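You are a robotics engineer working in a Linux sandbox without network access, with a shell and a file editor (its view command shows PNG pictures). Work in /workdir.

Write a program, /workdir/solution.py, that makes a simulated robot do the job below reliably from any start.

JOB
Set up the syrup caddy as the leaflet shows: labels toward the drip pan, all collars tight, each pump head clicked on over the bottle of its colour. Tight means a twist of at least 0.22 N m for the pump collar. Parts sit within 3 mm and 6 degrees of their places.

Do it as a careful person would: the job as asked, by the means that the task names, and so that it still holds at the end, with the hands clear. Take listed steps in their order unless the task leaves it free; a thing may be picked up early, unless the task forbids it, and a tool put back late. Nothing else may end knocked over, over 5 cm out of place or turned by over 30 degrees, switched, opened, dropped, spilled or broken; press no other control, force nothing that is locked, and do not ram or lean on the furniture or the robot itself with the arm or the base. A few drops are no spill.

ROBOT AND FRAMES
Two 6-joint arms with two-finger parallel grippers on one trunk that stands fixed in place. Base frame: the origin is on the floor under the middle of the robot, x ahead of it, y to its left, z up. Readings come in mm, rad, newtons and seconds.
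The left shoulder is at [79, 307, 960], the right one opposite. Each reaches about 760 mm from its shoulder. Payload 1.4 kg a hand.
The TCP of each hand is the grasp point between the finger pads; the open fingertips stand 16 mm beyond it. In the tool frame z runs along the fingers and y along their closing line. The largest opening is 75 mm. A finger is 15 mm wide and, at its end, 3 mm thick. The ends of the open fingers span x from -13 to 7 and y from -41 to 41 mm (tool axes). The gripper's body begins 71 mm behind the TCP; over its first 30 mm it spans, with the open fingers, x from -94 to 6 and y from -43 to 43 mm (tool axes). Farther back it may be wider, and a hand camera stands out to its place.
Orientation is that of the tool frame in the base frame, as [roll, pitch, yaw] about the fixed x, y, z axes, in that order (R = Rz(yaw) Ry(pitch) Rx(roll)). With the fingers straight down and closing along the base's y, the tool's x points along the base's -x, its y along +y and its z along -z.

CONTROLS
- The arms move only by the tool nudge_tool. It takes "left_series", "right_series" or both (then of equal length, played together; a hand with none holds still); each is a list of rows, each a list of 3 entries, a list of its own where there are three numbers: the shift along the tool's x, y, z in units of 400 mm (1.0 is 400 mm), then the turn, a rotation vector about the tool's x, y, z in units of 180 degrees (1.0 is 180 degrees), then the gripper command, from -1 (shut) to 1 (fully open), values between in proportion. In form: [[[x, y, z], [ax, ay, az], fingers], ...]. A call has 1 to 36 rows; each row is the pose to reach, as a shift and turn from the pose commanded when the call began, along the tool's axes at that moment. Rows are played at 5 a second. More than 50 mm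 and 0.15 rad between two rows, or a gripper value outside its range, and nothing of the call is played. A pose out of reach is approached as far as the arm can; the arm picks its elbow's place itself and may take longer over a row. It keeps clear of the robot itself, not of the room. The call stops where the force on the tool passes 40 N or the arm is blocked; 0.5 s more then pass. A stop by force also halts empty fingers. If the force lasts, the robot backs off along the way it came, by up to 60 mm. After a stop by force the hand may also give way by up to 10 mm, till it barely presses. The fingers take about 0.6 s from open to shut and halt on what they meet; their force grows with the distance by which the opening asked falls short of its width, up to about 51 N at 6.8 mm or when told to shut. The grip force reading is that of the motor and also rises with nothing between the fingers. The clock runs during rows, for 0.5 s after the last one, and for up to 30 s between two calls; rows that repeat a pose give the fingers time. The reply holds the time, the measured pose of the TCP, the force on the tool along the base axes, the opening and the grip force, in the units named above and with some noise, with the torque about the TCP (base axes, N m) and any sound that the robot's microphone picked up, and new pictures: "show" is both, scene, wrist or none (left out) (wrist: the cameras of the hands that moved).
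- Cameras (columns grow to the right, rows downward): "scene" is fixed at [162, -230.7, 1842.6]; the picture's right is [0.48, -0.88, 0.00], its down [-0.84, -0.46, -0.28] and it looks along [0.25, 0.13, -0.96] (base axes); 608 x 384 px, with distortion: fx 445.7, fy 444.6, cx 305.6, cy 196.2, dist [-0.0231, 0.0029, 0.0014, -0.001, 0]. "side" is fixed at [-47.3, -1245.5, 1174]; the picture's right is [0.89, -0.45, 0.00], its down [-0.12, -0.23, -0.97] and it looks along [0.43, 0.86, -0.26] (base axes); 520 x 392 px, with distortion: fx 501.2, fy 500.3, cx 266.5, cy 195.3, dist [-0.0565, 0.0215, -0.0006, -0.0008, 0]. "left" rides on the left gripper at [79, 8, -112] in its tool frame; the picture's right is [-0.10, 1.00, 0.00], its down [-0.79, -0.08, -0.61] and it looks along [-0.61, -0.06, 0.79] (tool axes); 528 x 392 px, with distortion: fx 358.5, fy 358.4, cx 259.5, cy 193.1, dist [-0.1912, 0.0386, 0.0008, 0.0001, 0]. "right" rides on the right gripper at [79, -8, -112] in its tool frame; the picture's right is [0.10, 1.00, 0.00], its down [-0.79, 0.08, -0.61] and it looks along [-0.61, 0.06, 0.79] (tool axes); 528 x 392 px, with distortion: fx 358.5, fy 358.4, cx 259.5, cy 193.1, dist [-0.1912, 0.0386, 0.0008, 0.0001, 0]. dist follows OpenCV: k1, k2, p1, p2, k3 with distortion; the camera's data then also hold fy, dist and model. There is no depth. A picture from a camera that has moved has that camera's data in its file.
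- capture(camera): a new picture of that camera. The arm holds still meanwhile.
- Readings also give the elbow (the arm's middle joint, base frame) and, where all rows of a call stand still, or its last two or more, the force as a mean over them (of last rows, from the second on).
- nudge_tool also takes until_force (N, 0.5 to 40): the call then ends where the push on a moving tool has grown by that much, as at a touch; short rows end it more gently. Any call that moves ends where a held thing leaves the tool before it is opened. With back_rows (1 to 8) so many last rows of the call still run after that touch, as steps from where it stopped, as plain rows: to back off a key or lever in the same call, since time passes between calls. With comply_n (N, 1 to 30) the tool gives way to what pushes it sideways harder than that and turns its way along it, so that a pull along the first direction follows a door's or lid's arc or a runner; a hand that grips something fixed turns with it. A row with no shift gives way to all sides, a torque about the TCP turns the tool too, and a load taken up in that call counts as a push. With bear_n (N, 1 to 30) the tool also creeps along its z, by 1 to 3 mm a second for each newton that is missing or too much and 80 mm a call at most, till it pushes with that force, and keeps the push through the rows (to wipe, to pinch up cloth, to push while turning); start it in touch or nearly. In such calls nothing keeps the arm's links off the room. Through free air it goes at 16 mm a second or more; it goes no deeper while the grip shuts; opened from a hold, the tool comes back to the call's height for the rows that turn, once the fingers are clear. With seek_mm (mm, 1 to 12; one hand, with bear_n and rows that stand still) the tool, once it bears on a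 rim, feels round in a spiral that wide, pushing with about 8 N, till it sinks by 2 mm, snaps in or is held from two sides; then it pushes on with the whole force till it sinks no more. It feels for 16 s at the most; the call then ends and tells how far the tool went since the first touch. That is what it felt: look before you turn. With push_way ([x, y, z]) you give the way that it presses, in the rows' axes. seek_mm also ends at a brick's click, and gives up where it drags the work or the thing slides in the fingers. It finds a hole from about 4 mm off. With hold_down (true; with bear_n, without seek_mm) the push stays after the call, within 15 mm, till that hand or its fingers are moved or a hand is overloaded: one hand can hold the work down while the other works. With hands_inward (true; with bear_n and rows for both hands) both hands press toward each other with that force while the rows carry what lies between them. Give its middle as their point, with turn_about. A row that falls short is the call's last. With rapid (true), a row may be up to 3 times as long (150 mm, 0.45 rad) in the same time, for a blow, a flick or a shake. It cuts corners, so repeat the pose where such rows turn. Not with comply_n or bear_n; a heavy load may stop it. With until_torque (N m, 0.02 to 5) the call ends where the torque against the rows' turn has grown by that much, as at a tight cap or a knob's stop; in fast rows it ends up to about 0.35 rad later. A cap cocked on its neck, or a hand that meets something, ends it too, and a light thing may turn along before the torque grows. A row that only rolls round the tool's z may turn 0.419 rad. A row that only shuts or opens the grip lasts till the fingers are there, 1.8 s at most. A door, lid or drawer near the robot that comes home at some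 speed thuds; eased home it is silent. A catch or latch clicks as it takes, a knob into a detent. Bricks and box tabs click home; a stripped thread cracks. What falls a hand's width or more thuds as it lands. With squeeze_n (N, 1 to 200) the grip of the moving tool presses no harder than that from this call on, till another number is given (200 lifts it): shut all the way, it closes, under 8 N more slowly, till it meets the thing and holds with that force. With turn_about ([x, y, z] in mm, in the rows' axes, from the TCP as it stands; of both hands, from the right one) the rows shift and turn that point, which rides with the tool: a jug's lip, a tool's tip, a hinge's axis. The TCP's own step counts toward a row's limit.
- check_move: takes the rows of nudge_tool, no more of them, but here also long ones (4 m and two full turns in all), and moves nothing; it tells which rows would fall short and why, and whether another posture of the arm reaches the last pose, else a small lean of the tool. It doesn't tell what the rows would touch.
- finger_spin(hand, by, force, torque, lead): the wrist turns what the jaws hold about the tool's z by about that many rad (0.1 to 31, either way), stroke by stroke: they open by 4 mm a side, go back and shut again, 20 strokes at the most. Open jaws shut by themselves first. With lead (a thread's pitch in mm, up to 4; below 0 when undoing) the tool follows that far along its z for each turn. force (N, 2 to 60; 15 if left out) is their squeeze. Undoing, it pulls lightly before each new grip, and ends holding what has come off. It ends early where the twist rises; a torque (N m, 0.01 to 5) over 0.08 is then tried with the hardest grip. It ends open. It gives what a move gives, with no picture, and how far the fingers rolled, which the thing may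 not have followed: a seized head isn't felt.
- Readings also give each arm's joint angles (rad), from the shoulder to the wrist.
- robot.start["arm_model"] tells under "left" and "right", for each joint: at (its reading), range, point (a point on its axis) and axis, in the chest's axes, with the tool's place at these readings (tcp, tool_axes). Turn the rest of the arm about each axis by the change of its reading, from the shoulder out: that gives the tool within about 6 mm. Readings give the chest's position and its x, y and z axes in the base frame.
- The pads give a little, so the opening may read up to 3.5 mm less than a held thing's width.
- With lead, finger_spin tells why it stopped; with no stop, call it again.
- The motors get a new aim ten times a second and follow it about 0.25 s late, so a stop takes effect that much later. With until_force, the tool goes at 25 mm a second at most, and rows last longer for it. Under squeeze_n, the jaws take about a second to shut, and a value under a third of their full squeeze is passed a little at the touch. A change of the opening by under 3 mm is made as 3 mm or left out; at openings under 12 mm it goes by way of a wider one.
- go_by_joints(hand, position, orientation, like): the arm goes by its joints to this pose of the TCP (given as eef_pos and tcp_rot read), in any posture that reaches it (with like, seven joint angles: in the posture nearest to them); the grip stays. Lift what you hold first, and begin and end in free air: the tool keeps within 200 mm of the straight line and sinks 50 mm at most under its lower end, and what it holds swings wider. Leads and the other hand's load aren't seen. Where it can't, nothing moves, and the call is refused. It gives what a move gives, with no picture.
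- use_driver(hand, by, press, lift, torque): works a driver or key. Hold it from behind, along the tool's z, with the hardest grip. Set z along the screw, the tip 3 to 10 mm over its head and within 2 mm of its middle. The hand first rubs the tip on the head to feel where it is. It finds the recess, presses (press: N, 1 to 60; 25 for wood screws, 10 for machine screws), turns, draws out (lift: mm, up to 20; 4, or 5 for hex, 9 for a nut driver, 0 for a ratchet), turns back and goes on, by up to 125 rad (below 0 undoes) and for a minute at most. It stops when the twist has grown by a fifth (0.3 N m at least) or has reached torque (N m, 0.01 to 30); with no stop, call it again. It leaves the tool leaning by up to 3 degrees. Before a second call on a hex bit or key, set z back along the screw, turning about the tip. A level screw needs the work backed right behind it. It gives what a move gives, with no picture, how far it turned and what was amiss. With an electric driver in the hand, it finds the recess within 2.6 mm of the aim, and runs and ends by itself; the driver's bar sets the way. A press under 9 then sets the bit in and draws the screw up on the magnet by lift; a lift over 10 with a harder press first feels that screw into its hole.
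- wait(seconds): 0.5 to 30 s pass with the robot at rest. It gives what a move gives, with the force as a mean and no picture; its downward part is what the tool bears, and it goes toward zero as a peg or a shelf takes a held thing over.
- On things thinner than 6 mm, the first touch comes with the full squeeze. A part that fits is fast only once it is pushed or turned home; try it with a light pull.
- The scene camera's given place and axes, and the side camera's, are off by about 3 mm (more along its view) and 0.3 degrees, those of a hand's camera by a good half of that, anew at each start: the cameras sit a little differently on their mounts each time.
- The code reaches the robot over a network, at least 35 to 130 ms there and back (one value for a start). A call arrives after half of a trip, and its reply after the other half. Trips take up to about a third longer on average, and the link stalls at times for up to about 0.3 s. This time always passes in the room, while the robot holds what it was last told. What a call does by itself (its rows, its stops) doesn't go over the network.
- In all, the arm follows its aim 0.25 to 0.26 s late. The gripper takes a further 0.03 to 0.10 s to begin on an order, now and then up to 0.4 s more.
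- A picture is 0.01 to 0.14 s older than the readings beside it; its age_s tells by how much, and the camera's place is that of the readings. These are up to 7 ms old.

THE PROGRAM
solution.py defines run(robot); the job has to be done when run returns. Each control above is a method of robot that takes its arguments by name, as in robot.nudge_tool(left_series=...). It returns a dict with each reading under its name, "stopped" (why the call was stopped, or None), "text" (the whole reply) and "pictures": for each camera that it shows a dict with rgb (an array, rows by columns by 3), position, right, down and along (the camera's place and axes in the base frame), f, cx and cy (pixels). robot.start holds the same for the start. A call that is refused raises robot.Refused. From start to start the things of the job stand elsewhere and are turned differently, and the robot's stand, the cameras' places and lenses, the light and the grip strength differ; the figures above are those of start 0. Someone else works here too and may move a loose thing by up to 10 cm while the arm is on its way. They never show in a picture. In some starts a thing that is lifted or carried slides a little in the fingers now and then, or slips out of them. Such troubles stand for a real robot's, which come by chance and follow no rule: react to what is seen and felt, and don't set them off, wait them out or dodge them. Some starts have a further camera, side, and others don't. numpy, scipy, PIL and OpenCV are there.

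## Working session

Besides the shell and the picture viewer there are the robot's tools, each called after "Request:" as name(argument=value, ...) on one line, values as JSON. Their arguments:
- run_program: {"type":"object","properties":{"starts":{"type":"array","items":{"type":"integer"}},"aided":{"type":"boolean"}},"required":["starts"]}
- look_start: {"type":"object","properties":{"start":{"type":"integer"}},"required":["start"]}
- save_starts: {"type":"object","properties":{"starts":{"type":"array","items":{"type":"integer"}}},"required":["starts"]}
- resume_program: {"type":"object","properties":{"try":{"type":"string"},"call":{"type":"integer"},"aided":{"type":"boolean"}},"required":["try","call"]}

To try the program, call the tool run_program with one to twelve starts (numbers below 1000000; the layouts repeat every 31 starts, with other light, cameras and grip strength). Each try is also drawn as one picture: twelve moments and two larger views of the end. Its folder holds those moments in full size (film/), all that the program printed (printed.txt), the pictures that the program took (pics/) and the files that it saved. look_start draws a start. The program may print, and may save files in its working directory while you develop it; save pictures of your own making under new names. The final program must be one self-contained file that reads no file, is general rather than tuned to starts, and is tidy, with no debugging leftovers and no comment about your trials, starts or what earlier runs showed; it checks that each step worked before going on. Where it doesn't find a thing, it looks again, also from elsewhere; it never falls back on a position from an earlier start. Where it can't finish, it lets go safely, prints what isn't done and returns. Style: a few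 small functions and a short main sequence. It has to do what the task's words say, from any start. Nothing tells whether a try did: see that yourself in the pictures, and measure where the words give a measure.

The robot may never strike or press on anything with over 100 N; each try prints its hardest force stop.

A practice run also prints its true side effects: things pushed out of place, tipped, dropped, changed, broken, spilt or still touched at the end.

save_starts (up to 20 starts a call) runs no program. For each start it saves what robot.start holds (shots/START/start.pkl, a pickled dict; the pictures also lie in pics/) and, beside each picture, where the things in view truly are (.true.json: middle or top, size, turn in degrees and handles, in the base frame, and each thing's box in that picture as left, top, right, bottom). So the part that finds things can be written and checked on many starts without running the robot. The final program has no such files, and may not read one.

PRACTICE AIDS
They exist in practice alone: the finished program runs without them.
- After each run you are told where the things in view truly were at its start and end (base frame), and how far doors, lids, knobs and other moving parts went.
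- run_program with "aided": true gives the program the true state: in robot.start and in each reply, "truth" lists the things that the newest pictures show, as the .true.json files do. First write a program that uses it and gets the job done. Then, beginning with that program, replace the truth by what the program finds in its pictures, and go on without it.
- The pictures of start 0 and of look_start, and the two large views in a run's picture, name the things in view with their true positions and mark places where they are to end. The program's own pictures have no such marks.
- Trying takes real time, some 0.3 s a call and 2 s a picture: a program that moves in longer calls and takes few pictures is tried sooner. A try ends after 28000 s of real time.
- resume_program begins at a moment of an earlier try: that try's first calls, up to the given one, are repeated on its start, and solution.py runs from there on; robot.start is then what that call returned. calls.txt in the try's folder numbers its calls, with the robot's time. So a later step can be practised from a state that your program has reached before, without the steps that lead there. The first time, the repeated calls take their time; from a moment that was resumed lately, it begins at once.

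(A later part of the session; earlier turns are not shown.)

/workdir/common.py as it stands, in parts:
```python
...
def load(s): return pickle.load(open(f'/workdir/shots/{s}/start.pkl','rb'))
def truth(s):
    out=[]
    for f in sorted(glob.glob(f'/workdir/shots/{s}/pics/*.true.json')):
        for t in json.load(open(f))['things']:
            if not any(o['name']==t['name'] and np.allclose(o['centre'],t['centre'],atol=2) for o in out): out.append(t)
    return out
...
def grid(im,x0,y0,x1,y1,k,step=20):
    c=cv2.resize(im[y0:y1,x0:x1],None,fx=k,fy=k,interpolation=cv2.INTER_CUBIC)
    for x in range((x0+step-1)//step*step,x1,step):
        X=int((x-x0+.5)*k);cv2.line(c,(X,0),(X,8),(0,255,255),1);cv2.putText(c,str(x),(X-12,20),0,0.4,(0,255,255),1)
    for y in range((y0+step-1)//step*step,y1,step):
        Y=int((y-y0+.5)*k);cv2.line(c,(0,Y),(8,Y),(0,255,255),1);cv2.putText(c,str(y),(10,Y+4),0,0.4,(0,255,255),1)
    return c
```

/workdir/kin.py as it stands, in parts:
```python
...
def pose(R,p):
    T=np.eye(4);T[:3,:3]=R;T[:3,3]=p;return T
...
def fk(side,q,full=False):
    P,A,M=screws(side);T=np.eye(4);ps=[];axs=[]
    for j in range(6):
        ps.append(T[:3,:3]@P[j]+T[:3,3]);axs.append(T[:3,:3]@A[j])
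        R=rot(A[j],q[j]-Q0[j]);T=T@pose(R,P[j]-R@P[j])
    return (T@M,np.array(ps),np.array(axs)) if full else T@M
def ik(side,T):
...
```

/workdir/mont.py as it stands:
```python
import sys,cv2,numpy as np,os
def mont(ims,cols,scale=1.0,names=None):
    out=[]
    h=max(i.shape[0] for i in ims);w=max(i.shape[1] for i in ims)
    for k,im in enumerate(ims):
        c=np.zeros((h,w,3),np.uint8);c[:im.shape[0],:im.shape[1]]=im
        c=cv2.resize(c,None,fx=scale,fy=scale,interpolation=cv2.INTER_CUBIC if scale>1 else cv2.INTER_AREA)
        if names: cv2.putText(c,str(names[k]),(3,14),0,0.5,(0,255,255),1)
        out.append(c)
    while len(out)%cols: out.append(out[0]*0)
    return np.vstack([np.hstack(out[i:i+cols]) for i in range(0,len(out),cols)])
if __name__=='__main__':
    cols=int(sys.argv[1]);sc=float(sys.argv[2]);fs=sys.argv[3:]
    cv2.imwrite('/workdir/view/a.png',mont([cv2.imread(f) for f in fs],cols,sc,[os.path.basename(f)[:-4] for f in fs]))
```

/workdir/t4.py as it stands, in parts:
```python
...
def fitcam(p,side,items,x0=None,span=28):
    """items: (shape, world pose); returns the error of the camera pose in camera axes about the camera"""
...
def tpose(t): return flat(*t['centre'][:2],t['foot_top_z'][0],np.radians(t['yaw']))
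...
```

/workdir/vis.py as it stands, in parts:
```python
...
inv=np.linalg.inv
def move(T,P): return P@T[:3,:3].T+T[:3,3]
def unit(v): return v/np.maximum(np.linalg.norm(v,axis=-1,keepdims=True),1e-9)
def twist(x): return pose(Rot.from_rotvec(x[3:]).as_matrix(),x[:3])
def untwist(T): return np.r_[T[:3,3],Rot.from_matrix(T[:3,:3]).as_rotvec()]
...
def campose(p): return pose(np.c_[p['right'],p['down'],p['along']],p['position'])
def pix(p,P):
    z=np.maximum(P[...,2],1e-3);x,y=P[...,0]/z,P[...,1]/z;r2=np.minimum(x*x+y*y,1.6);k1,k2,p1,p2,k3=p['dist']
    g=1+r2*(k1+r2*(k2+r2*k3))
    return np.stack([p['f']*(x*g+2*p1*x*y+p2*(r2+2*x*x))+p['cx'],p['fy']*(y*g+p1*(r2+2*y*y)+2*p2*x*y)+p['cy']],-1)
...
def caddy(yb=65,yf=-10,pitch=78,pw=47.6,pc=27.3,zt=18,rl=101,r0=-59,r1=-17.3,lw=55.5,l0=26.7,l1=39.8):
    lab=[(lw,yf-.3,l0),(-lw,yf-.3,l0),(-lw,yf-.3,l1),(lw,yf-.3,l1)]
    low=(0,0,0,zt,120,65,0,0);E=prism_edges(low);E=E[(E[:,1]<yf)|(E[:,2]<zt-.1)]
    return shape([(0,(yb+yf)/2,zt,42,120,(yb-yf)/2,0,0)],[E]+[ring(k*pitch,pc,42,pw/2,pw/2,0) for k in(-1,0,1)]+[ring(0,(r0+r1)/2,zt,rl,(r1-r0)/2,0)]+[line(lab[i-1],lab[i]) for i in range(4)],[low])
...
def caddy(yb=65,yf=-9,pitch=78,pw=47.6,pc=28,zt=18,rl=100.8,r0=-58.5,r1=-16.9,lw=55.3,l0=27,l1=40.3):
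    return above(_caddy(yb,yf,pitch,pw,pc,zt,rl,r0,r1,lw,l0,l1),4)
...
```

```bash
cd /workdir && cat > t8.py <<'E'
from t4 import *
import pickle
out={}
for run in ['009_start9','009_start27','009_start7']:
    log=pickle.load(open(f'runs/{run}/log.pkl','rb'))
    for side in ('right','left'):
        rows=[];x0=None
        for i,e in enumerate(log):
            if e['tag']!='snap' or e['side']!=side or side not in e['reply']['pictures'] or 'it' not in log[i-1]: continue
            p=e['reply']['pictures'][side];t=[t for t in e['reply']['truth'] if t['name']=='syrup caddy']
            if not t: continue
            items=[(caddy(),tpose(t[0]))];r=fitcam(p,side,items,x0,span=28 if x0 is None else 14)
            if r is None: continue
            x,S,fr,n=r;C=campose(p)@twist(x)
            st=e['state']
            M=pose(Rot.from_euler('xyz',st[side+'_tcp_rot']).as_matrix(),st[side+'_eef_pos']);X=inv(M)@campose(p)
            E=untwist(inv(M)@C@inv(X))
            if fr>.6 and x0 is None: x0=x
            print(run,i,side[0],'q',ik(side,M),'err',E[:3].round(1),np.degrees(E[3:]),'sd',np.sqrt(np.diag(S))[:3].round(1),'%.2f'%fr,n)
            rows.append(dict(i=i,M=M,X=X,C=C,S=S,x=x,fr=fr,n=n,cmd=e['cmd'],hist=[(l['cmd'],l['reply'][side+'_eef_pos'],l['reply'][side+'_tcp_rot']) for l in log[i-5:i] if l['tag']=='go' and l['side']==side]))
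        out[run,side]=rows
pickle.dump(out,open('cal009.pkl','wb'))
E
time python3 t8.py > view/t8.txt; head -50 view/t8.txt
```

```text
009_start9 8 r q [0.88 0.42 1.59 1.13 1.88 1.56] err [ 2.9  0.3 -3.7] [-0.74 -0.53  2.69] sd [1.7 1.7 0.9] 0.78 750
009_start9 13 r q [ 0.23 -0.2   1.82  1.35  1.45 -0.64] err [ 4.5  6.7 -3.4] [ 0.89 -0.79  2.58] sd [1.8 2.7 0.8] 0.77 884
009_start9 18 r q [0.61 0.22 1.47 1.29 1.65 0.46] err [ 6.5  4.3 -2.6] [ 0.13 -1.33  2.59] sd [2.4 2.  0.7] 0.80 865
009_start9 23 r q [-0.01  0.04  1.82  1.14  1.24 -1.17] err [ 5.2  4.3 -4.5] [ 0.89 -0.44  2.47] sd [1.3 1.4 0.6] 0.73 907
009_start9 28 r q [-0.27 -0.09  2.2   0.99  0.97 -1.5 ] err [ 4.6  3.8 -5.5] [ 0.9  -0.43  2.06] sd [0.9 1.1 0.6] 0.70 833
009_start9 33 r q [ 0.21  0.42  1.56  1.1   1.48 -0.91] err [ 4.1  5.9 -2.6] [ 0.96 -0.77  2.39] sd [1.2 0.8 0.3] 0.71 831
009_start9 38 r q [0.32 0.47 1.42 1.25 1.58 0.69] err [ 4.1  1.2 -2.2] [-0.53 -1.48  2.88] sd [1.4 1.3 0.4] 0.77 853
009_start9 43 r q [1.04 0.12 1.97 0.98 2.07 1.44] err [ 7.2  2.8 -1.8] [-0.39 -1.22  2.76] sd [2.5 1.2 0.7] 0.74 759
009_start9 48 r q [0.47 0.19 1.78 0.99 1.8  0.88] err [ 4.2  0.9 -2.9] [-0.4  -1.34  3.07] sd [1.6 1.1 0.4] 0.82 806
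009_start9 53 r q [ 0.54  0.25  1.79  0.86  1.51 -0.25] err [ 4.6  3.1 -2.1] [ 1.09 -0.77  2.72] sd [1.1 1.6 0.5] 0.80 675
009_start9 58 r q [0.68 0.09 1.85 1.18 1.79 1.43] err [ 6.1  1.4 -1.5] [-0.83 -1.23  2.79] sd [2.  1.6 0.5] 0.84 807
009_start9 63 r q [ 0.08 -0.05  1.96  0.91  1.15 -0.87] err [ 4.8  4.5 -4.7] [ 0.85 -0.67  2.28] sd [1.2 1.9 0.6] 0.75 667
009_start9 68 r q [0.94 0.51 1.49 1.22 2.16 1.69] err [ 6.9  3.9 -0.6] [-0.36 -1.18  3.26] sd [1.4 1.2 0.6] 0.76 891
009_start9 73 r q [0.69 0.1  1.59 1.28 1.7  0.61] err [ 6.2  2.3 -2.4] [-0.19 -1.18  2.68] sd [3.1 2.1 0.7] 0.82 844
009_start9 78 r q [ 0.67  0.16  1.86  0.88  1.51 -0.22] err [ 4.1  5.5 -1. ] [ 1.02 -0.56  2.36] sd [1.5 2.5 0.9] 0.84 560
009_start9 83 r q [-0.    0.28  1.61  1.11  1.17 -1.2 ] err [ 5.2  4.2 -5.2] [ 1.   -0.36  2.48] sd [1.4 1.  0.6] 0.69 781
009_start9 88 r q [ 0.5  -0.21  2.06  1.03  1.65  0.28] err [ 6.   5.  -2.8] [ 0.1  -1.29  2.56] sd [2.  2.2 0.7] 0.84 760
009_start9 93 r q [0.51 0.53 1.41 1.   1.61 0.16] err [ 4.2  2.4 -2.4] [ 0.38 -1.09  2.6 ] sd [1.  1.2 0.4] 0.82 676
009_start9 98 r q [ 0.71 -0.18  2.15  0.86  1.74  0.49] err [ 6.4  3.8 -1.9] [-0.04 -1.37  2.32] sd [2.1 1.8 0.5] 0.81 769
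009_start9 103 r q [ 0.37  0.6   1.12  1.4   1.54 -0.81] err [ 4.5  4.  -2.2] [ 0.89 -0.41  2.89] sd [1.9 1.1 0.5] 0.72 703
009_start9 108 r q [ 0.95 -0.04  2.2   0.79  2.21  1.24] err [ 6.1  3.1 -2.8] [-0.13 -1.23  2.93] sd [1.7 0.9 0.4] 0.76 866
009_start9 113 r q [ 0.36 -0.04  1.82  1.23  1.45 -0.7 ] err [ 3.3  5.3 -3.5] [ 0.98 -0.23  2.84] sd [1.6 2.2 0.6] 0.75 784
009_start9 118 r q [ 0.67 -0.26  2.23  0.89  1.8   0.66] err [ 6.1  2.7 -1.4] [-0.06 -1.52  2.67] sd [2.8 1.8 0.7] 0.79 731
009_start9 123 r q [-0.25  0.13  1.85  1.06  1.01 -1.36] err [ 5.   5.  -3.7] [ 0.9  -0.88  1.76] sd [1.  1.  0.6] 0.74 904
009_start9 140 l q [0.95 0.2  1.91 0.63 1.87 0.59] err [-0.2 -6.2 -2. ] [ 0.92 -3.69 -1.98] sd [2.  1.3 1. ] 0.74 873
009_start9 145 l q [0.89 0.66 1.14 1.28 1.66 1.  ] err [ 3.6 -6.1  3.4] [ 1.94 -3.51 -1.45] sd [2.1 1.3 0.8] 0.83 746
009_start9 150 l q [ 0.59  0.55  1.29  1.26  1.46 -1.14] err [1.4 3.5 6.4] [-3.16 -3.22  0.29] sd [1.7 1.3 1.2] 0.58 725
009_start9 155 l q [ 0.54 -0.36  2.19  0.82  1.44 -0.25] err [-3.3 -2.9 -4.4] [-2.08 -3.18 -0.86] sd [2.3 2.7 1.7] 0.66 848
009_start9 160 l q [0.76 0.16 1.64 1.04 1.71 0.42] err [-0.2 -4.1  0.6] [ 0.44 -4.26 -1.6 ] sd [1.8 2.  1.2] 0.78 889
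009_start9 165 l q [1.05 0.44 1.42 1.15 1.84 1.14] err [ 5.2 -7.4 -0.1] [ 2.29 -3.08 -2.16] sd [2.4 1.4 0.9] 0.77 776
009_start9 170 l q [1.16 0.53 1.38 1.28 2.26 1.64] err [10.2 -6.1 -5.3] [ 3.06 -1.9  -3.53] sd [2.3 1.3 1.1] 0.80 590
009_start9 175 l q [ 0.52  0.08  1.6   1.23  1.29 -0.86] err [-2.6 -2.6  2.2] [-3.99 -1.43 -0.08] sd [1.9 2.5 1.2] 0.71 869
009_start9 180 l q [1.01 0.71 1.04 1.32 1.81 1.27] err [ 6.1 -6.1  1.5] [ 2.74 -2.67 -1.99] sd [2.  1.4 0.6] 0.82 798
009_start9 185 l q [0.74 0.18 1.63 1.22 1.62 0.37] err [-2.2 -4.3  1.4] [ 0.04 -3.84 -1.34] sd [3.  3.3 2.1] 0.76 556
009_start9 190 l q [0.81 0.31 1.39 1.4  1.58 0.26] err [-3.9 -6.8 -2.6] [-0.43 -2.87 -1.68] sd [3.2 3.2 2. ] 0.67 710
009_start9 195 l q [0.59 0.75 1.08 1.29 1.57 0.29] err [-1.2 -6.2  3. ] [-0.69 -3.63 -1.1 ] sd [1.2 1.9 1. ] 0.67 681
009_start9 200 l q [0.69 0.16 1.95 0.71 1.61 0.11] err [-3.3 -6.7 -1.5] [-1.33 -3.59 -1.01] sd [1.6 1.9 1.3] 0.71 622
009_start9 205 l q [ 0.72  0.23  1.91  0.44  1.44 -0.2 ] err [-4.6 -5.4 -1.6] [-2.05 -3.22 -0.73] sd [1.  1.4 0.5] 0.76 876
009_start9 210 l q [ 0.65  0.47  1.21  1.31  1.43 -0.74] err [-5.6 -3.9  2.2] [-3.92 -1.58 -0.8 ] sd [1.5 1.7 0.8] 0.77 885
009_start9 215 l q [ 0.66  0.65  1.2   1.12  1.38 -0.85] err [-7.7 -3.7  1.1] [-3.59 -1.08 -0.45] sd [1.  1.  0.5] 0.67 870
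009_start9 220 l q [0.79 0.39 1.48 1.12 1.62 0.31] err [-1.5 -5.1  4.1] [-0.42 -4.11 -1.31] sd [2.2 2.2 1.2] 0.76 682
009_start9 225 l q [ 0.59  0.25  1.48  1.11  1.43 -0.4 ] err [-5.2 -4.9 -0. ] [-2.35 -2.52 -0.63] sd [1.7 2.5 0.9] 0.75 878
009_start9 230 l q [0.77 0.87 0.75 1.41 1.76 0.96] err [ 5.8 -7.9 -0.3] [ 1.92 -3.32 -1.73] sd [1.4 1.2 0.7] 0.79 682
009_start9 235 l q [ 0.78  0.09  2.04  0.51  1.5  -0.12] err [-3.8 -5.1  1.1] [-1.91 -3.49 -0.75] sd [1.4 1.8 1. ] 0.67 889
009_start9 240 l q [1.   0.25 1.64 1.05 2.05 1.14] err [ 4.2 -6.6 -3. ] [ 2.27 -2.86 -2.88] sd [2.2 1.4 1.3] 0.79 745
009_start9 245 l q [ 0.36 -0.13  2.11  0.72  1.25 -0.58] err [-3.3 -1.1 -3.5] [-2.72 -2.18  0.02] sd [1.6 2.1 1.3] 0.66 871
009_start9 250 l q [0.9  0.13 1.69 1.03 1.72 0.45] err [ -0.3 -10.   -3.1] [ 0.16 -3.49 -1.59] sd [3.  2.7 1.3] 0.75 826
009_start9 255 l q [ 0.6   0.73  0.96  1.28  1.27 -0.98] err [-5.6 -1.5  2. ] [-3.82 -0.53 -0.15] sd [1.2 0.9 0.5] 0.82 848
009_start27 8 r q [0.89 0.66 1.22 1.27 1.89 1.58] err [-14.5 -11.7   8.5] [ 5.27 -0.49 -5.18] sd [1.2 1.4 0.6] 0.84 794
009_start27 13 r q [ 0.38 -0.04  1.7   1.31  1.48 -0.49] err [-18.2 -22.1   2.2] [ 3.57  1.81 -2.76] sd [3.3 4.6 1. ] 0.36 889
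real	0m26.096s
user	0m26.867s
sys	0m0.533s
```

```bash
cd /workdir && cat > t9.py <<'E'
from t4 import *
from scipy.optimize import least_squares
D=pickle.load(open('cal009.pkl','rb'))
def grav(side,q):
    T,ps,axs=fk(side,q,True)
    pts=[(ps[1]+ps[2])/2,(ps[2]+ps[3])/2,ps[4],T[:3,3]-100*T[:3,2]+20*T[:3,0]*0];m=[1.3,1.1,.45,.9];first=[1,2,3,5]
    tau=np.zeros(6)
    for p,mm,f in zip(pts,m,first):
        for j in range(f+1): tau[j]+=axs[j]@np.cross((p-ps[j])/1000,[0,0,-9.81*mm])
    return tau
def model(side,r,x,opts):
    q=ik(side,r['M']);k=0;dq=np.zeros(6);B=np.eye(4);Cm=np.eye(4)
    for o in opts:
        if o=='q': dq+=x[k:k+6];k+=6
        if o=='cam': Cm=twist(x[k:k+6]);k+=6
        if o=='base': B=twist(x[k:k+6]);k+=6
        if o=='sag': dq[1:5]+=x[k:k+4]*grav(side,q)[1:5]/np.array([5,3,1,1]);k+=4
        if o=='gain': dq+=x[k:k+6]*(q-[0,0,1.57,1.2,1.57,0]);k+=6
        if o=='sin': dq+=x[k:k+6]*np.sin(q)+x[k+6:k+12]*np.cos(q);k+=12
        if o=='back': dq+=x[k:k+6]*np.tanh((ik(side,r['cmd'])-q)/.004);k+=6
    return B@fk(side,q+dq)@r['X']@Cm
PR=dict(q=[.04]*6,cam=[2]*3+[.004]*3,base=[3]*3+[.005]*3,sag=[.02]*4,gain=[.01]*6,sin=[.01]*12,back=[.005]*6)
for opts in (['q','cam'],['q','cam','base'],['q','cam','sag'],['q','cam','gain'],['q','cam','sin'],['q','cam','back'],['q','cam','sag','base','sin','back']):
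  print(opts)
  for (run,side),rows in D.items():
    rows=[r for r in rows if r['fr']>.64]
    pr=np.concatenate([PR[o] for o in opts])
    Ws=[np.linalg.cholesky(inv(r['S']*.25+np.diag([.3]*3+[.001]*3)**2)).T for r in rows]
    def res(x): return np.concatenate([W@untwist(inv(r['C'])@model(side,r,x*pr,opts)) for r,W in zip(rows,Ws)]+[x])
    s=least_squares(res,np.zeros(len(pr)),loss='soft_l1',f_scale=2);x=s.x*pr
    # error of a point 250 mm in front of camera
    e=np.array([move(inv(r['C'])@model(side,r,x,opts),np.array([[0,-80,250.]]))[0]-[0,-80,250] for r in rows]);a=np.array([untwist(inv(r['C'])@model(side,r,x,opts))[3:] for r in rows])
    print(' ',run,side,len(rows),'chi %.2f'%np.sqrt(np.mean(res(s.x)[:-len(pr)]**2)),'pt',np.sqrt((e**2).mean(0)),'ang',np.degrees(np.sqrt((a**2).mean(0))),'q',(x[:6]*1000).round(0),'rest',(x[12:]*1000).round(0) if len(opts)==3 and opts[2]!='base' else '')
E
time python3 t9.py
```

```text
['q', 'cam']
  009_start9 right 24 chi 2.70 pt [1.28 1.43 1.02] ang [0.31 0.2  0.23] q [  1. -12.  21. -20.   5.  46.] rest 
  009_start9 left 23 chi 3.79 pt [2.14 3.01 2.41] ang [0.28 0.22 0.31] q [ 26. -32.  43. -66.  27.  42.] rest 
  009_start27 right 5 chi 4.88 pt [1.86 1.32 3.75] ang [0.14 0.25 0.25] q [-31.  33. -29.  78.  26. -86.] rest 
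  009_start27 left 24 chi 2.15 pt [0.86 1.28 1.05] ang [0.17 0.23 0.17] q [-6.  4. 13. -1. -2. 25.] rest 
  009_start7 right 24 chi 2.19 pt [1.2  1.32 0.98] ang [0.29 0.2  0.15] q [ 15. -13.  25. -32.  26. -30.] rest 
  009_start7 left 21 chi 3.11 pt [1.94 1.65 1.96] ang [0.25 0.22 0.24] q [ 26. -27.  40. -46.  50.  65.] rest 
['q', 'cam', 'base']
  009_start9 right 24 chi 1.54 pt [0.92 0.76 0.76] ang [0.19 0.18 0.13] q [-10.  14.  -8.  -6.  -2.  43.] rest 
  009_start9 left 23 chi 1.87 pt [1.19 1.3  1.58] ang [0.26 0.17 0.2 ] q [ 11.  12.  -3. -58.  21.  33.] rest 
  009_start27 right 5 chi 1.87 pt [0.76 0.64 1.18] ang [0.07 0.23 0.18] q [ -1.   6.  12.  75.  15. -53.] rest 
  009_start27 left 24 chi 1.54 pt [0.7  0.66 0.8 ] ang [0.15 0.21 0.11] q [-10.   8.   2.   8. -12.  27.] rest 
  009_start7 right 24 chi 1.78 pt [0.86 0.86 0.86] ang [0.22 0.2  0.14] q [  9.   5.  15. -34.  22. -30.] rest 
  009_start7 left 21 chi 1.81 pt [0.95 0.73 1.36] ang [0.23 0.19 0.17] q [  3.   7.   3. -36.  46.  51.] rest 
['q', 'cam', 'sag']
  009_start9 right 24 chi 2.59 pt [1.2  1.27 0.94] ang [0.32 0.21 0.24] q [  1. -19.  44. -18.   4.  46.] rest [  4. -15.   6.   5.]
  009_start9 left 23 chi 2.84 pt [1.45 1.67 2.15] ang [0.37 0.25 0.32] q [ 26. -64.  73. -62.  27.  42.] rest [ 15. -19.  11.  10.]
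  009_start27 right 5 chi 4.64 pt [1.94 1.15 3.36] ang [0.13 0.26 0.33] q [-34.  61. -17.  79.  24. -88.] rest [ -9. -17. -16.  -5.]
  009_start27 left 24 chi 2.03 pt [0.86 1.29 0.93] ang [0.14 0.22 0.18] q [-5. -6. -7.  4. -2. 25.] rest [ 6. 10.  6.  4.]
  009_start7 right 24 chi 2.01 pt [1.15 1.15 0.94] ang [0.24 0.2  0.16] q [ 15. -22.  12. -33.  26. -30.] rest [ 5. 10. -5.  3.]
  009_start7 left 21 chi 2.71 pt [1.86 1.01 1.59] ang [0.21 0.23 0.24] q [ 28. -48.  75. -45.  53.  67.] rest [ 10. -21.  11.   9.]
['q', 'cam', 'gain']
  009_start9 right 24 chi 2.44 pt [1.16 1.34 0.86] ang [0.29 0.27 0.21] q [ -3. -20.  24. -19.   5.  46.] rest [11. 12.  4.  5. 10.  3.]
  009_start9 left 23 chi 2.73 pt [1.33 1.64 2.44] ang [0.4  0.27 0.3 ] q [ 25. -45.  48. -64.  27.  40.] rest [  0.   8. -13. -14. -15.   2.]
  009_start27 right 5 chi 3.95 pt [1.82 0.96 3.07] ang [0.11 0.29 0.24] q [-25.  63. -64.  91.  12. -25.] rest [ -7.  -4.  22.  15.   6. -41.]
  009_start27 left 24 chi 2.05 pt [0.92 1.33 0.92] ang [0.14 0.22 0.16] q [-10.  -3.   9.   7.  -1.  25.] rest [ 6. 12.  7. -0. -4.  1.]
  009_start7 right 24 chi 1.92 pt [1.13 1.3  0.88] ang [0.2  0.2  0.16] q [ 10. -23.  29. -32.  26. -30.] rest [ 9. 10.  1.  1.  8.  2.]
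  009_start7 left 21 chi 2.57 pt [1.6  0.91 1.77] ang [0.22 0.23 0.22] q [ 20. -36.  49. -47.  52.  66.] rest [ 11.   5. -11.  -9.  -9.   6.]
['q', 'cam', 'sin']
  009_start9 right 24 chi 2.39 pt [1.19 1.27 0.93] ang [0.3  0.26 0.2 ] q [ 15. -13.  30.  -9.   6.  46.] rest [  3.  11.  -4. -10.  -2.   3. -18.  -7.  -4. -12. -11.  -1.]
  009_start9 left 23 chi 2.61 pt [1.32 1.59 2.34] ang [0.4  0.26 0.3 ] q [ 48. -59.  54. -68.  27.  44.] rest [-14.  16.  -6.  -1.   0.   3. -18.  13.  11.  15.  16.  -4.]
  009_start27 right 5 chi 3.91 pt [1.86 0.94 3.02] ang [0.12 0.28 0.25] q [-31.  60. -53.  82.  12. -84.] rest [ -2.  -3. -10.  14.   0.  -3.   6.   2. -23.  -9.  -6.  39.]
  009_start27 left 24 chi 2.03 pt [0.95 1.28 0.94] ang [0.14 0.22 0.16] q [-0. -1.  7. -2. -0. 26.] rest [ 2. 13.  2.  8. -1.  2. -9. -2. -9.  5.  5. -3.]
  009_start7 right 24 chi 1.90 pt [1.14 1.29 0.86] ang [0.2  0.19 0.16] q [ 14. -15.  23. -26.  33. -28.] rest [ 8.  8.  6. -5. -7.  2. -3. -7. -1. -4. -9. -2.]
  009_start7 left 21 chi 2.52 pt [1.54 0.89 1.79] ang [0.23 0.23 0.21] q [ 36. -34.  48. -55.  51.  65.] rest [  5.   4.  -0.   3.   1.   9. -15.  -1.  14.  17.  10.   2.]
['q', 'cam', 'back']
  009_start9 right 24 chi 2.30 pt [0.95 1.24 1.04] ang [0.31 0.22 0.2 ] q [  2. -14.  20. -19.   4.  46.] rest [-4. -2. -0.  0. -1. -1.]
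  009_start9 left 23 chi 3.22 pt [1.92 2.51 2.29] ang [0.29 0.22 0.3 ] q [ 28. -35.  43. -66.  28.  43.] rest [-3. -4.  0.  2. -1. -0.]
  009_start27 right 5 chi 2.48 pt [1.41 1.74 0.95] ang [0.1  0.32 0.16] q [-28.  19. -38.  92.   9. -85.] rest [-11.   2.   2.   4.  -0.  -5.]
  009_start27 left 24 chi 1.69 pt [0.73 1.13 1.08] ang [0.16 0.17 0.14] q [-6. -0. 15. -0. -3. 24.] rest [-4. -2.  0. -1. -0. -0.]
  009_start7 right 24 chi 1.69 pt [0.78 1.16 0.79] ang [0.24 0.16 0.15] q [ 17. -13.  23. -30.  28. -29.] rest [-4. -2.  1.  0. -1. -1.]
  009_start7 left 21 chi 2.80 pt [1.73 1.41 1.84] ang [0.27 0.21 0.22] q [ 26. -26.  39. -47.  49.  65.] rest [-4. -2. -2. -1. -0. -2.]
['q', 'cam', 'sag', 'base', 'sin', 'back']
  009_start9 right 24 chi 1.10 pt [0.63 0.58 0.76] ang [0.2  0.16 0.11] q [-10.  11. -14.  -4.  -1.  44.] rest 
  009_start9 left 23 chi 1.11 pt [0.53 1.04 1.39] ang [0.28 0.16 0.17] q [  6.   2. -28. -54.  31.  32.] rest 
  009_start27 right 5 chi 0.88 pt [0.43 0.66 0.43] ang [0.06 0.03 0.11] q [-15.  16.  21.  63.  13. -65.] rest 
  009_start27 left 24 chi 0.81 pt [0.4  0.41 0.65] ang [0.11 0.15 0.09] q [-12.  -5.   3.  -4.  -8.  26.] rest 
  009_start7 right 24 chi 1.00 pt [0.45 0.49 0.58] ang [0.13 0.15 0.1 ] q [  8. -18.  -3. -29.  22. -27.] rest 
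  009_start7 left 21 chi 1.07 pt [0.47 0.6  0.98] ang [0.2  0.15 0.13] q [ -3. -17.  -7. -28.  45.  54.] rest 
real	1m27.763s
user	1m36.061s
sys	0m0.060s
```

```bash
cd /workdir && python3 - <<'E'
import re
s=open('t9.py').read()
s=s[:s.index('for opts in')]
open('t9lib.py','w').write(s)
E
cat > t10.py <<'E'
from t9lib import *
import functools
opts=['q','cam','base','sag','back']
PR['q']=[.012,.012,.012,.05,.04,.05]
for (run,side),rows in D.items():
    rows=[r for r in rows if r['fr']>.64]
    if len(rows)<8: continue
    pr=np.concatenate([PR[o] for o in opts])
    Ws=[np.linalg.cholesky(inv(r['S']*.25+np.diag([.3]*3+[.001]*3)**2)).T for r in rows]
    def res(x): return np.concatenate([W@untwist(inv(r['C'])@model(side,r,x*pr,opts)) for r,W in zip(rows,Ws)]+[x])
    s=least_squares(res,np.zeros(len(pr)),loss='soft_l1',f_scale=2);x=s.x*pr
    e=np.array([move(inv(r['C'])@model(side,r,x,opts),np.array([[0,-80,250.]]))[0]-[0,-80,250] for r in rows]);a=np.array([untwist(inv(r['C'])@model(side,r,x,opts))[3:] for r in rows])
    c=np.array([t for t in truth(int(run.split('start')[1])) if t['name']=='syrup caddy'][0]['centre'])
    print(' ',run,side,len(rows),'chi %.2f'%np.sqrt(np.mean(res(s.x)[:-len(pr)]**2)),'pt',np.sqrt((e**2).mean(0)),'ang',np.degrees(np.sqrt((a**2).mean(0))),'\n    q',(x[:6]*1000).round(0),'cam',x[6:9],(x[9:12]*1000).round(0),'base at caddy',move(twist(x[12:18]),c[None])[0]-c,(x[15:18]*1000).round(0),'sag',(x[18:22]*1000).round(0),'back',(x[22:]*1000).round(1))
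E
time python3 t10.py; python3 - <<'E'
import pickle
log=pickle.load(open('/workdir/runs/009_start9/log.pkl','rb'))
for e in log[3:140:15]:
    r=e.get('state',e['reply']);print(r['chest position'],r['chest axes'])
print(log[8]['reply']['truth'][:3])
E
```

```text
  009_start9 right 24 chi 1.15 pt [0.63 0.61 0.72] ang [0.2  0.17 0.11] 
    q [-7. 11. -2. -6. -2. 44.] cam [ 0.85 -1.4  -3.62] [-1.  2.  1.] base at caddy [-1.57  0.52  4.84] [ -2. -23.   3.] sag [ 1. -2.  8.  6.] back [-2.9 -0.7 -0.4 -0.2 -1.2 -0.8]
  009_start9 left 23 chi 1.17 pt [0.54 1.1  1.43] ang [0.29 0.16 0.17] 
    q [ 10.  -2.  -4. -56.  21.  32.] cam [0.92 0.84 0.92] [2. 2. 1.] base at caddy [-9.96  2.29  2.11] [ -2. -16.  -3.] sag [3. 4. 3. 2.] back [-3.9 -1.2 -0.7 -0.5 -1.1 -0.8]
  009_start27 left 24 chi 0.87 pt [0.39 0.48 0.68] ang [0.12 0.16 0.09] 
    q [-10.  -6.  -0.   6. -10.  26.] cam [ 0.38  0.58 -3.68] [ 0.  0. -0.] base at caddy [ 3.46 -1.03  2.22] [  4. -15.  -3.] sag [6. 8. 5. 9.] back [-3.7 -0.8 -0.1 -0.8 -1.1 -0.4]
  009_start7 right 24 chi 1.04 pt [0.47 0.53 0.6 ] ang [0.14 0.15 0.11] 
    q [  7. -12.  -5. -31.  22. -30.] cam [-0.18  0.89 -2.07] [2. 3. 2.] base at caddy [-0.21  3.58  4.29] [ -2. -14.   6.] sag [ 5. 18. -7.  1.] back [-4.  -0.6  0.1 -0.2 -1.2 -1.3]
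  009_start7 left 21 chi 1.15 pt [0.46 0.71 1.01] ang [0.21 0.16 0.14] 
    q [  3.  -8.  -7. -35.  46.  53.] cam [-0.22 -0.78 -0.75] [2. 3. 2.] base at caddy [-9.48 -4.56  1.63] [  4. -16.  -3.] sag [5. 9. 1. 9.] back [-3.3 -0.9 -0.1 -0.1 -1.3 -1.2]
[-0.1, -0.0, 960.0] [[1.0, 0.0, 0.0], [0.0, 1.0, 0.0], [0.0, 0.0, 1.0]]
[-0.1, -0.0, 960.0] [[1.0, 0.0, 0.0], [0.0, 1.0, 0.0], [0.0, 0.0, 1.0]]
[-0.1, -0.0, 960.0] [[1.0, 0.0, 0.0], [0.0, 1.0, 0.0], [0.0, 0.0, 1.0]]
[-0.1, -0.0, 960.0] [[1.0, 0.0, 0.0], [0.0, 1.0, 0.0], [0.0, 0.0, 1.0]]
[-0.1, -0.0, 960.0] [[1.0, 0.0, 0.0], [0.0, 1.0, 0.0], [0.0, 0.0, 1.0]]
[-0.1, -0.0, 960.0] [[1.0, 0.0, 0.0], [0.0, 1.0, 0.0], [0.0, 0.0, 1.0]]
[-0.1, -0.0, 960.0] [[1.0, 0.0, 0.0], [0.0, 1.0, 0.0], [0.0, 0.0, 1.0]]
[-0.1, -0.0, 960.0] [[1.0, 0.0, 0.0], [0.0, 1.0, 0.0], [0.0, 0.0, 1.0]]
[-0.1, -0.0, 960.0] [[1.0, 0.0, 0.0], [0.0, 1.0, 0.0], [0.0, 0.0, 1.0]]
[-0.1, -0.0, 960.0] [[1.0, 0.0, 0.0], [0.0, 1.0, 0.0], [0.0, 0.0, 1.0]]
[{'name': 'syrup caddy', 'centre': [452.0, -131.0, 761.0], 'size': [240.0, 130.0, 42.0], 'yaw': -99.0, 'tilt': 0, 'foot_top_z': [740.0, 782.0]}, {'name': 'yellow syrup bottle', 'centre': [552.0, 50.0, 803.0], 'size': [46.0, 46.0, 126.0], 'yaw': -26.0, 'tilt': 0, 'foot_top_z': [740.0, 866.0]}, {'name': 'syrup pump', 'centre': [383.0, -374.0, 819.0], 'size': [24.0, 24.0, 134.0], 'yaw': -88.0, 'tilt': 0, 'foot_top_z': [752.0, 886.0]}]
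real	0m28.511s
user	0m28.579s
sys	0m0.068s
```

```bash
cd /workdir && python3 - <<'E'
from t4 import *
log=pickle.load(open('runs/009_start9/log.pkl','rb'))
ims=[]
for i,e in enumerate(log):
    if e['tag']=='snap' and e['side'] in e['reply']['pictures'] and 'it' not in log[i-1]:
        p=e['reply']['pictures'][e['side']];print(i,e['side'],e['state'][e['side']+'_width'])
        if e['side']=='right': ims.append(grid(np.ascontiguousarray(p['rgb'][...,::-1]),0,100,528,392,2,40) if False else cv2.resize(np.ascontiguousarray(p['rgb'][...,::-1]),None,fx=1.5,fy=1.5))
cv2.imwrite('view/a.png',mont(ims,2))
E
```

```text
127 right 44.9
129 right 22.9
131 right 0.0
133 right 75.1
258 left 44.9
260 left 22.9
262 left 0.0
264 left 75.1
```

View /workdir/view/a.png

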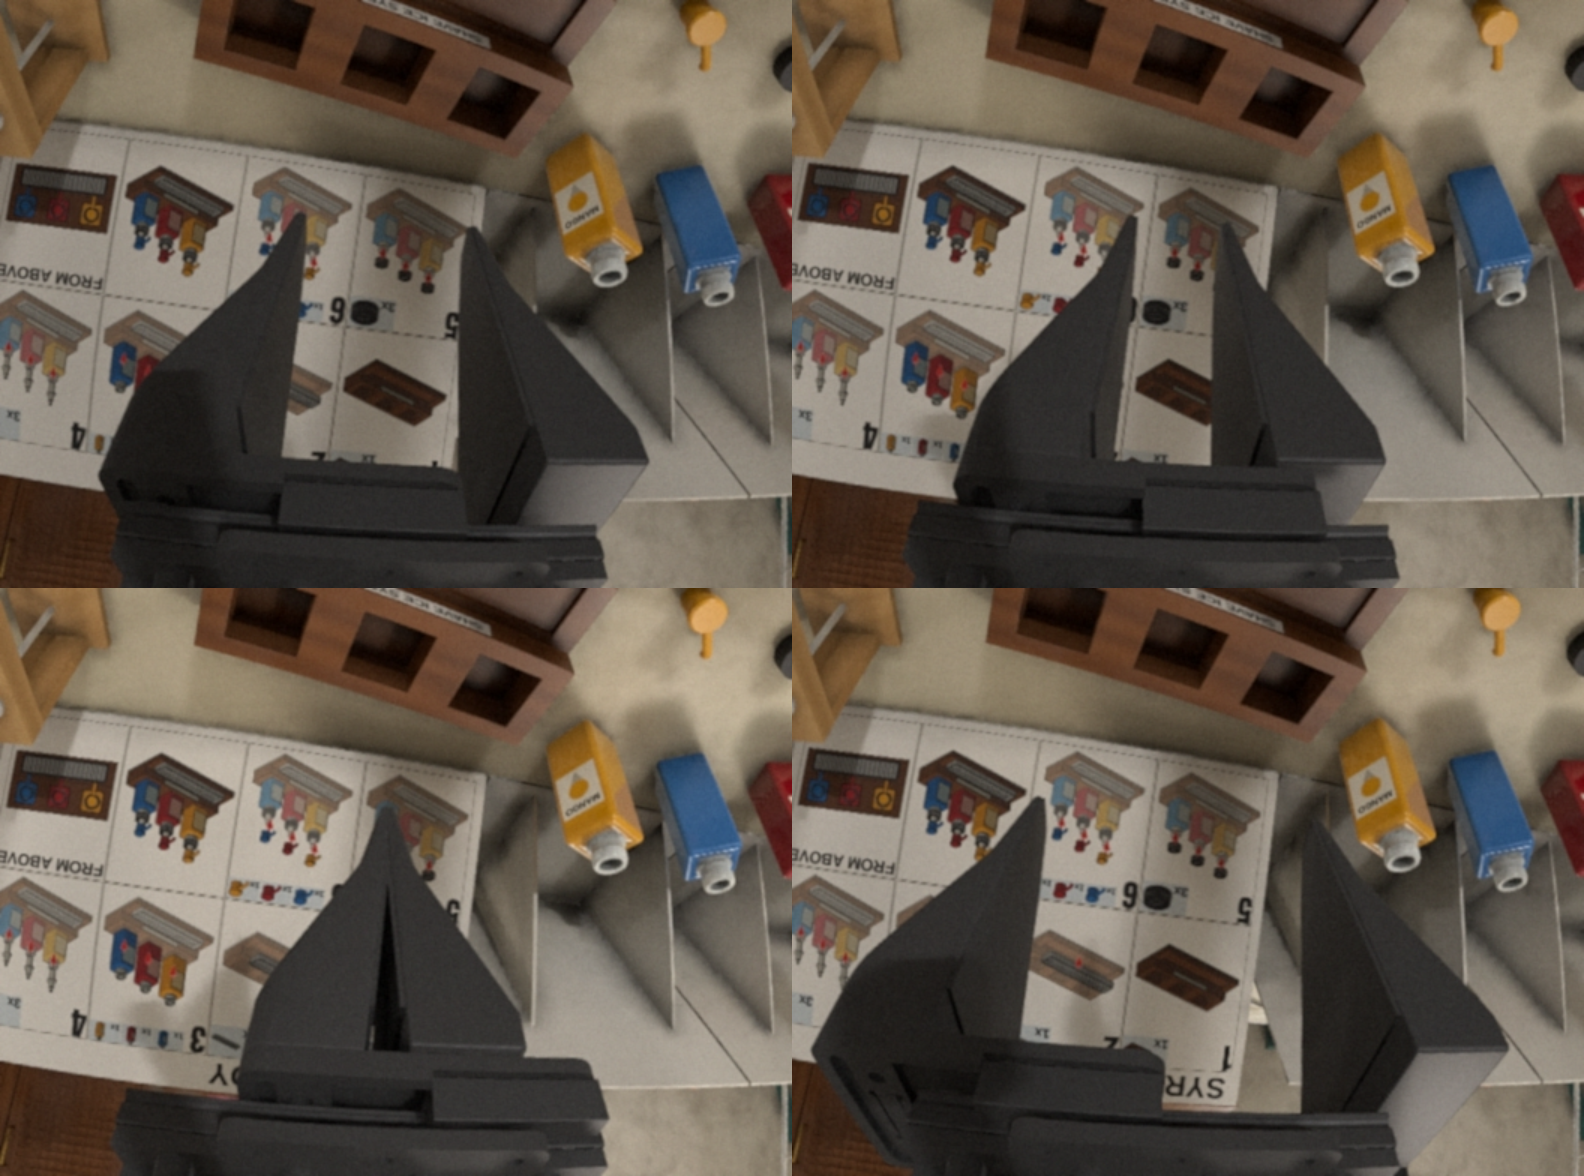

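```bash
cd /workdir && python3 - <<'E'
from t4 import *
from scipy.optimize import least_squares
log=pickle.load(open('runs/009_start9/log.pkl','rb'))
e=log[127];p=e['reply']['pictures']['right'];st=e['state']
M=pose(Rot.from_euler('xyz',st['right_tcp_rot']).as_matrix(),st['right_eef_pos']);X=inv(M)@campose(p)
print(X)
pts={'tipL':(-1,{44.9:(303,212),22.9:(341,214),0:(385,215),75:(248,210)}),
'tipR':(1,{44.9:(470,226),22.9:(432,223),0:(385,215),75:(522,232)}),
'outL':(-1,{44.9:(120,400),22.9:(185,402),0:(260,405),75:(45,400)}),
'outR':(1,{44.9:(633,410),22.9:(580,418),0:(518,425),75:(690,410)}),
'baseR':(1,{44.9:(650,460),22.9:(593,460),0:(526,460),75:(715,458)}),
'baseL':(-1,{44.9:(100,475),22.9:(165,482),0:(238,490),75:(20,460)}),
'inR':(1,{44.9:(547,460),22.9:(485,460),0:(412,460),75:(625,462)}),
'kneeL':(-1,{44.9:(268,258),22.9:(310,262),0:(360,268),75:(205,250)}),
'padR':(1,{44.9:(533,428),22.9:(472,426),75:(608,432)}),
}
for k,(s,d) in pts.items():
    f=lambda P:np.concatenate([pix(p,move(inv(X),np.array([[P[0],s*(P[1]+w/2),P[2]]])))[0]-np.array(uv)/1.5 for w,uv in d.items()])
    r=least_squares(f,[0,5,-20]);print(k,r.x.round(1),np.abs(r.fun).max().round(1))
E
python3 - <<'E'
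import cv2
a=cv2.imread('/workdir/start0/pics/000_side.png');print(a.shape)
cv2.imwrite('/workdir/view/a.png',cv2.resize(a,None,fx=3,fy=3,interpolation=cv2.INTER_CUBIC))
E
```

```text
[[   0.1    -0.79   -0.61   79.88]
 [   1.      0.08    0.06   -6.93]
 [  -0.     -0.61    0.79 -112.87]
 [   0.      0.      0.      1.  ]]
tipL [ 5.5  1.1 15.6] 1.9
tipR [ 7.8 -0.5 11.6] 2.1
outL [ 10.3  21.8 -57.7] 7.0
outR [  3.2  25.7 -48.5] 7.7
baseR [  6.4  23.7 -61.1] 1.7
baseL [  4.3  23.4 -68.6] 0.9
inR [  6.4   4.3 -61.6] 1.8
kneeL [ 5.2  6.8 -7.3] 2.3
padR [  5.2   3.7 -53.7] 0.8
(392, 520, 3)
```

View /workdir/view/a.png

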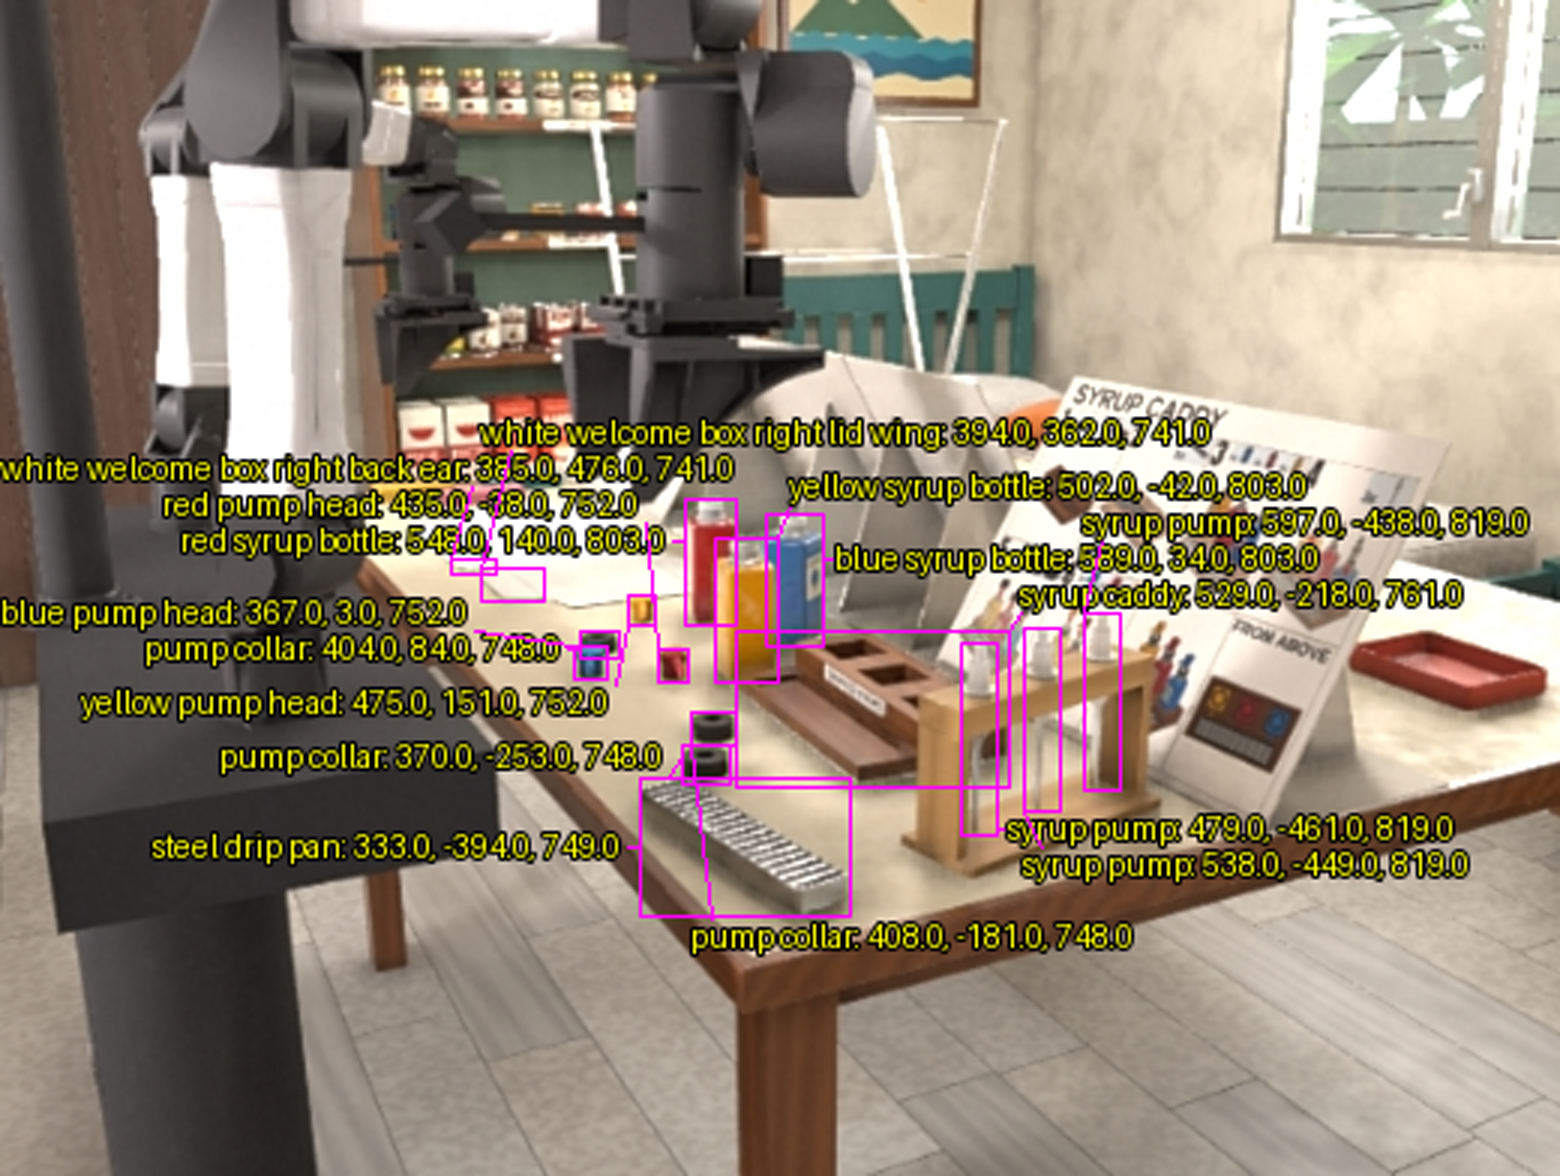

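```bash
cd /workdir && python3 - <<'E'
from t4 import *
ims=[]
for s in range(40):
    D=load(s)
    if 'side' not in D['pictures']: continue
    p=D['pictures']['side']
    for side in ('right','left'):
        M=pose(Rot.from_euler('xyz',D[side+'_tcp_rot']).as_matrix(),D[side+'_eef_pos'])
        T=inv(campose(p))@M;c=move(T,np.array([[-30,0,-40.]]));u,v=pix(p,c)[0]
        if not(60<u<460 and 60<v<330) or c[0,2]>1000 or abs(T[:3,1]@unit(c[0]))<.93: continue
        k=5;im=cv2.resize(np.ascontiguousarray(p['rgb'][...,::-1]),None,fx=k,fy=k,interpolation=cv2.INTER_CUBIC)
        im=(255*(im/255)**.6).astype(np.uint8)
        for x in range(-100,101,20):
            for z in range(-120,21,20):
                a,b=pix(p,move(T,np.array([[x,40*np.sign(-T[:3,1]@c[0]),z]])))[0];cv2.circle(im,(int((a+.5)*k),int((b+.5)*k)),2,(0,255,0) if x or z else (0,0,255),-1)
        ims.append(im[int(v-60)*k:int(v+60)*k,int(u-60)*k:int(u+60)*k]);print(s,side,c[0,2])
cv2.imwrite('view/a.png',mont(ims[:6],3,.8))
E
```

```text
8 right 707.6346823033084
9 right 729.9703752550118
9 left 968.2651952021644
11 right 701.8426921094346
12 left 741.8429625117075
20 right 829.8613624436614
22 right 699.305577047131
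23 left 780.1749963927924
29 right 931.3141275102334
29 left 714.7346445515626
33 right 700.7629684266321
39 left 999.3102404770636
```

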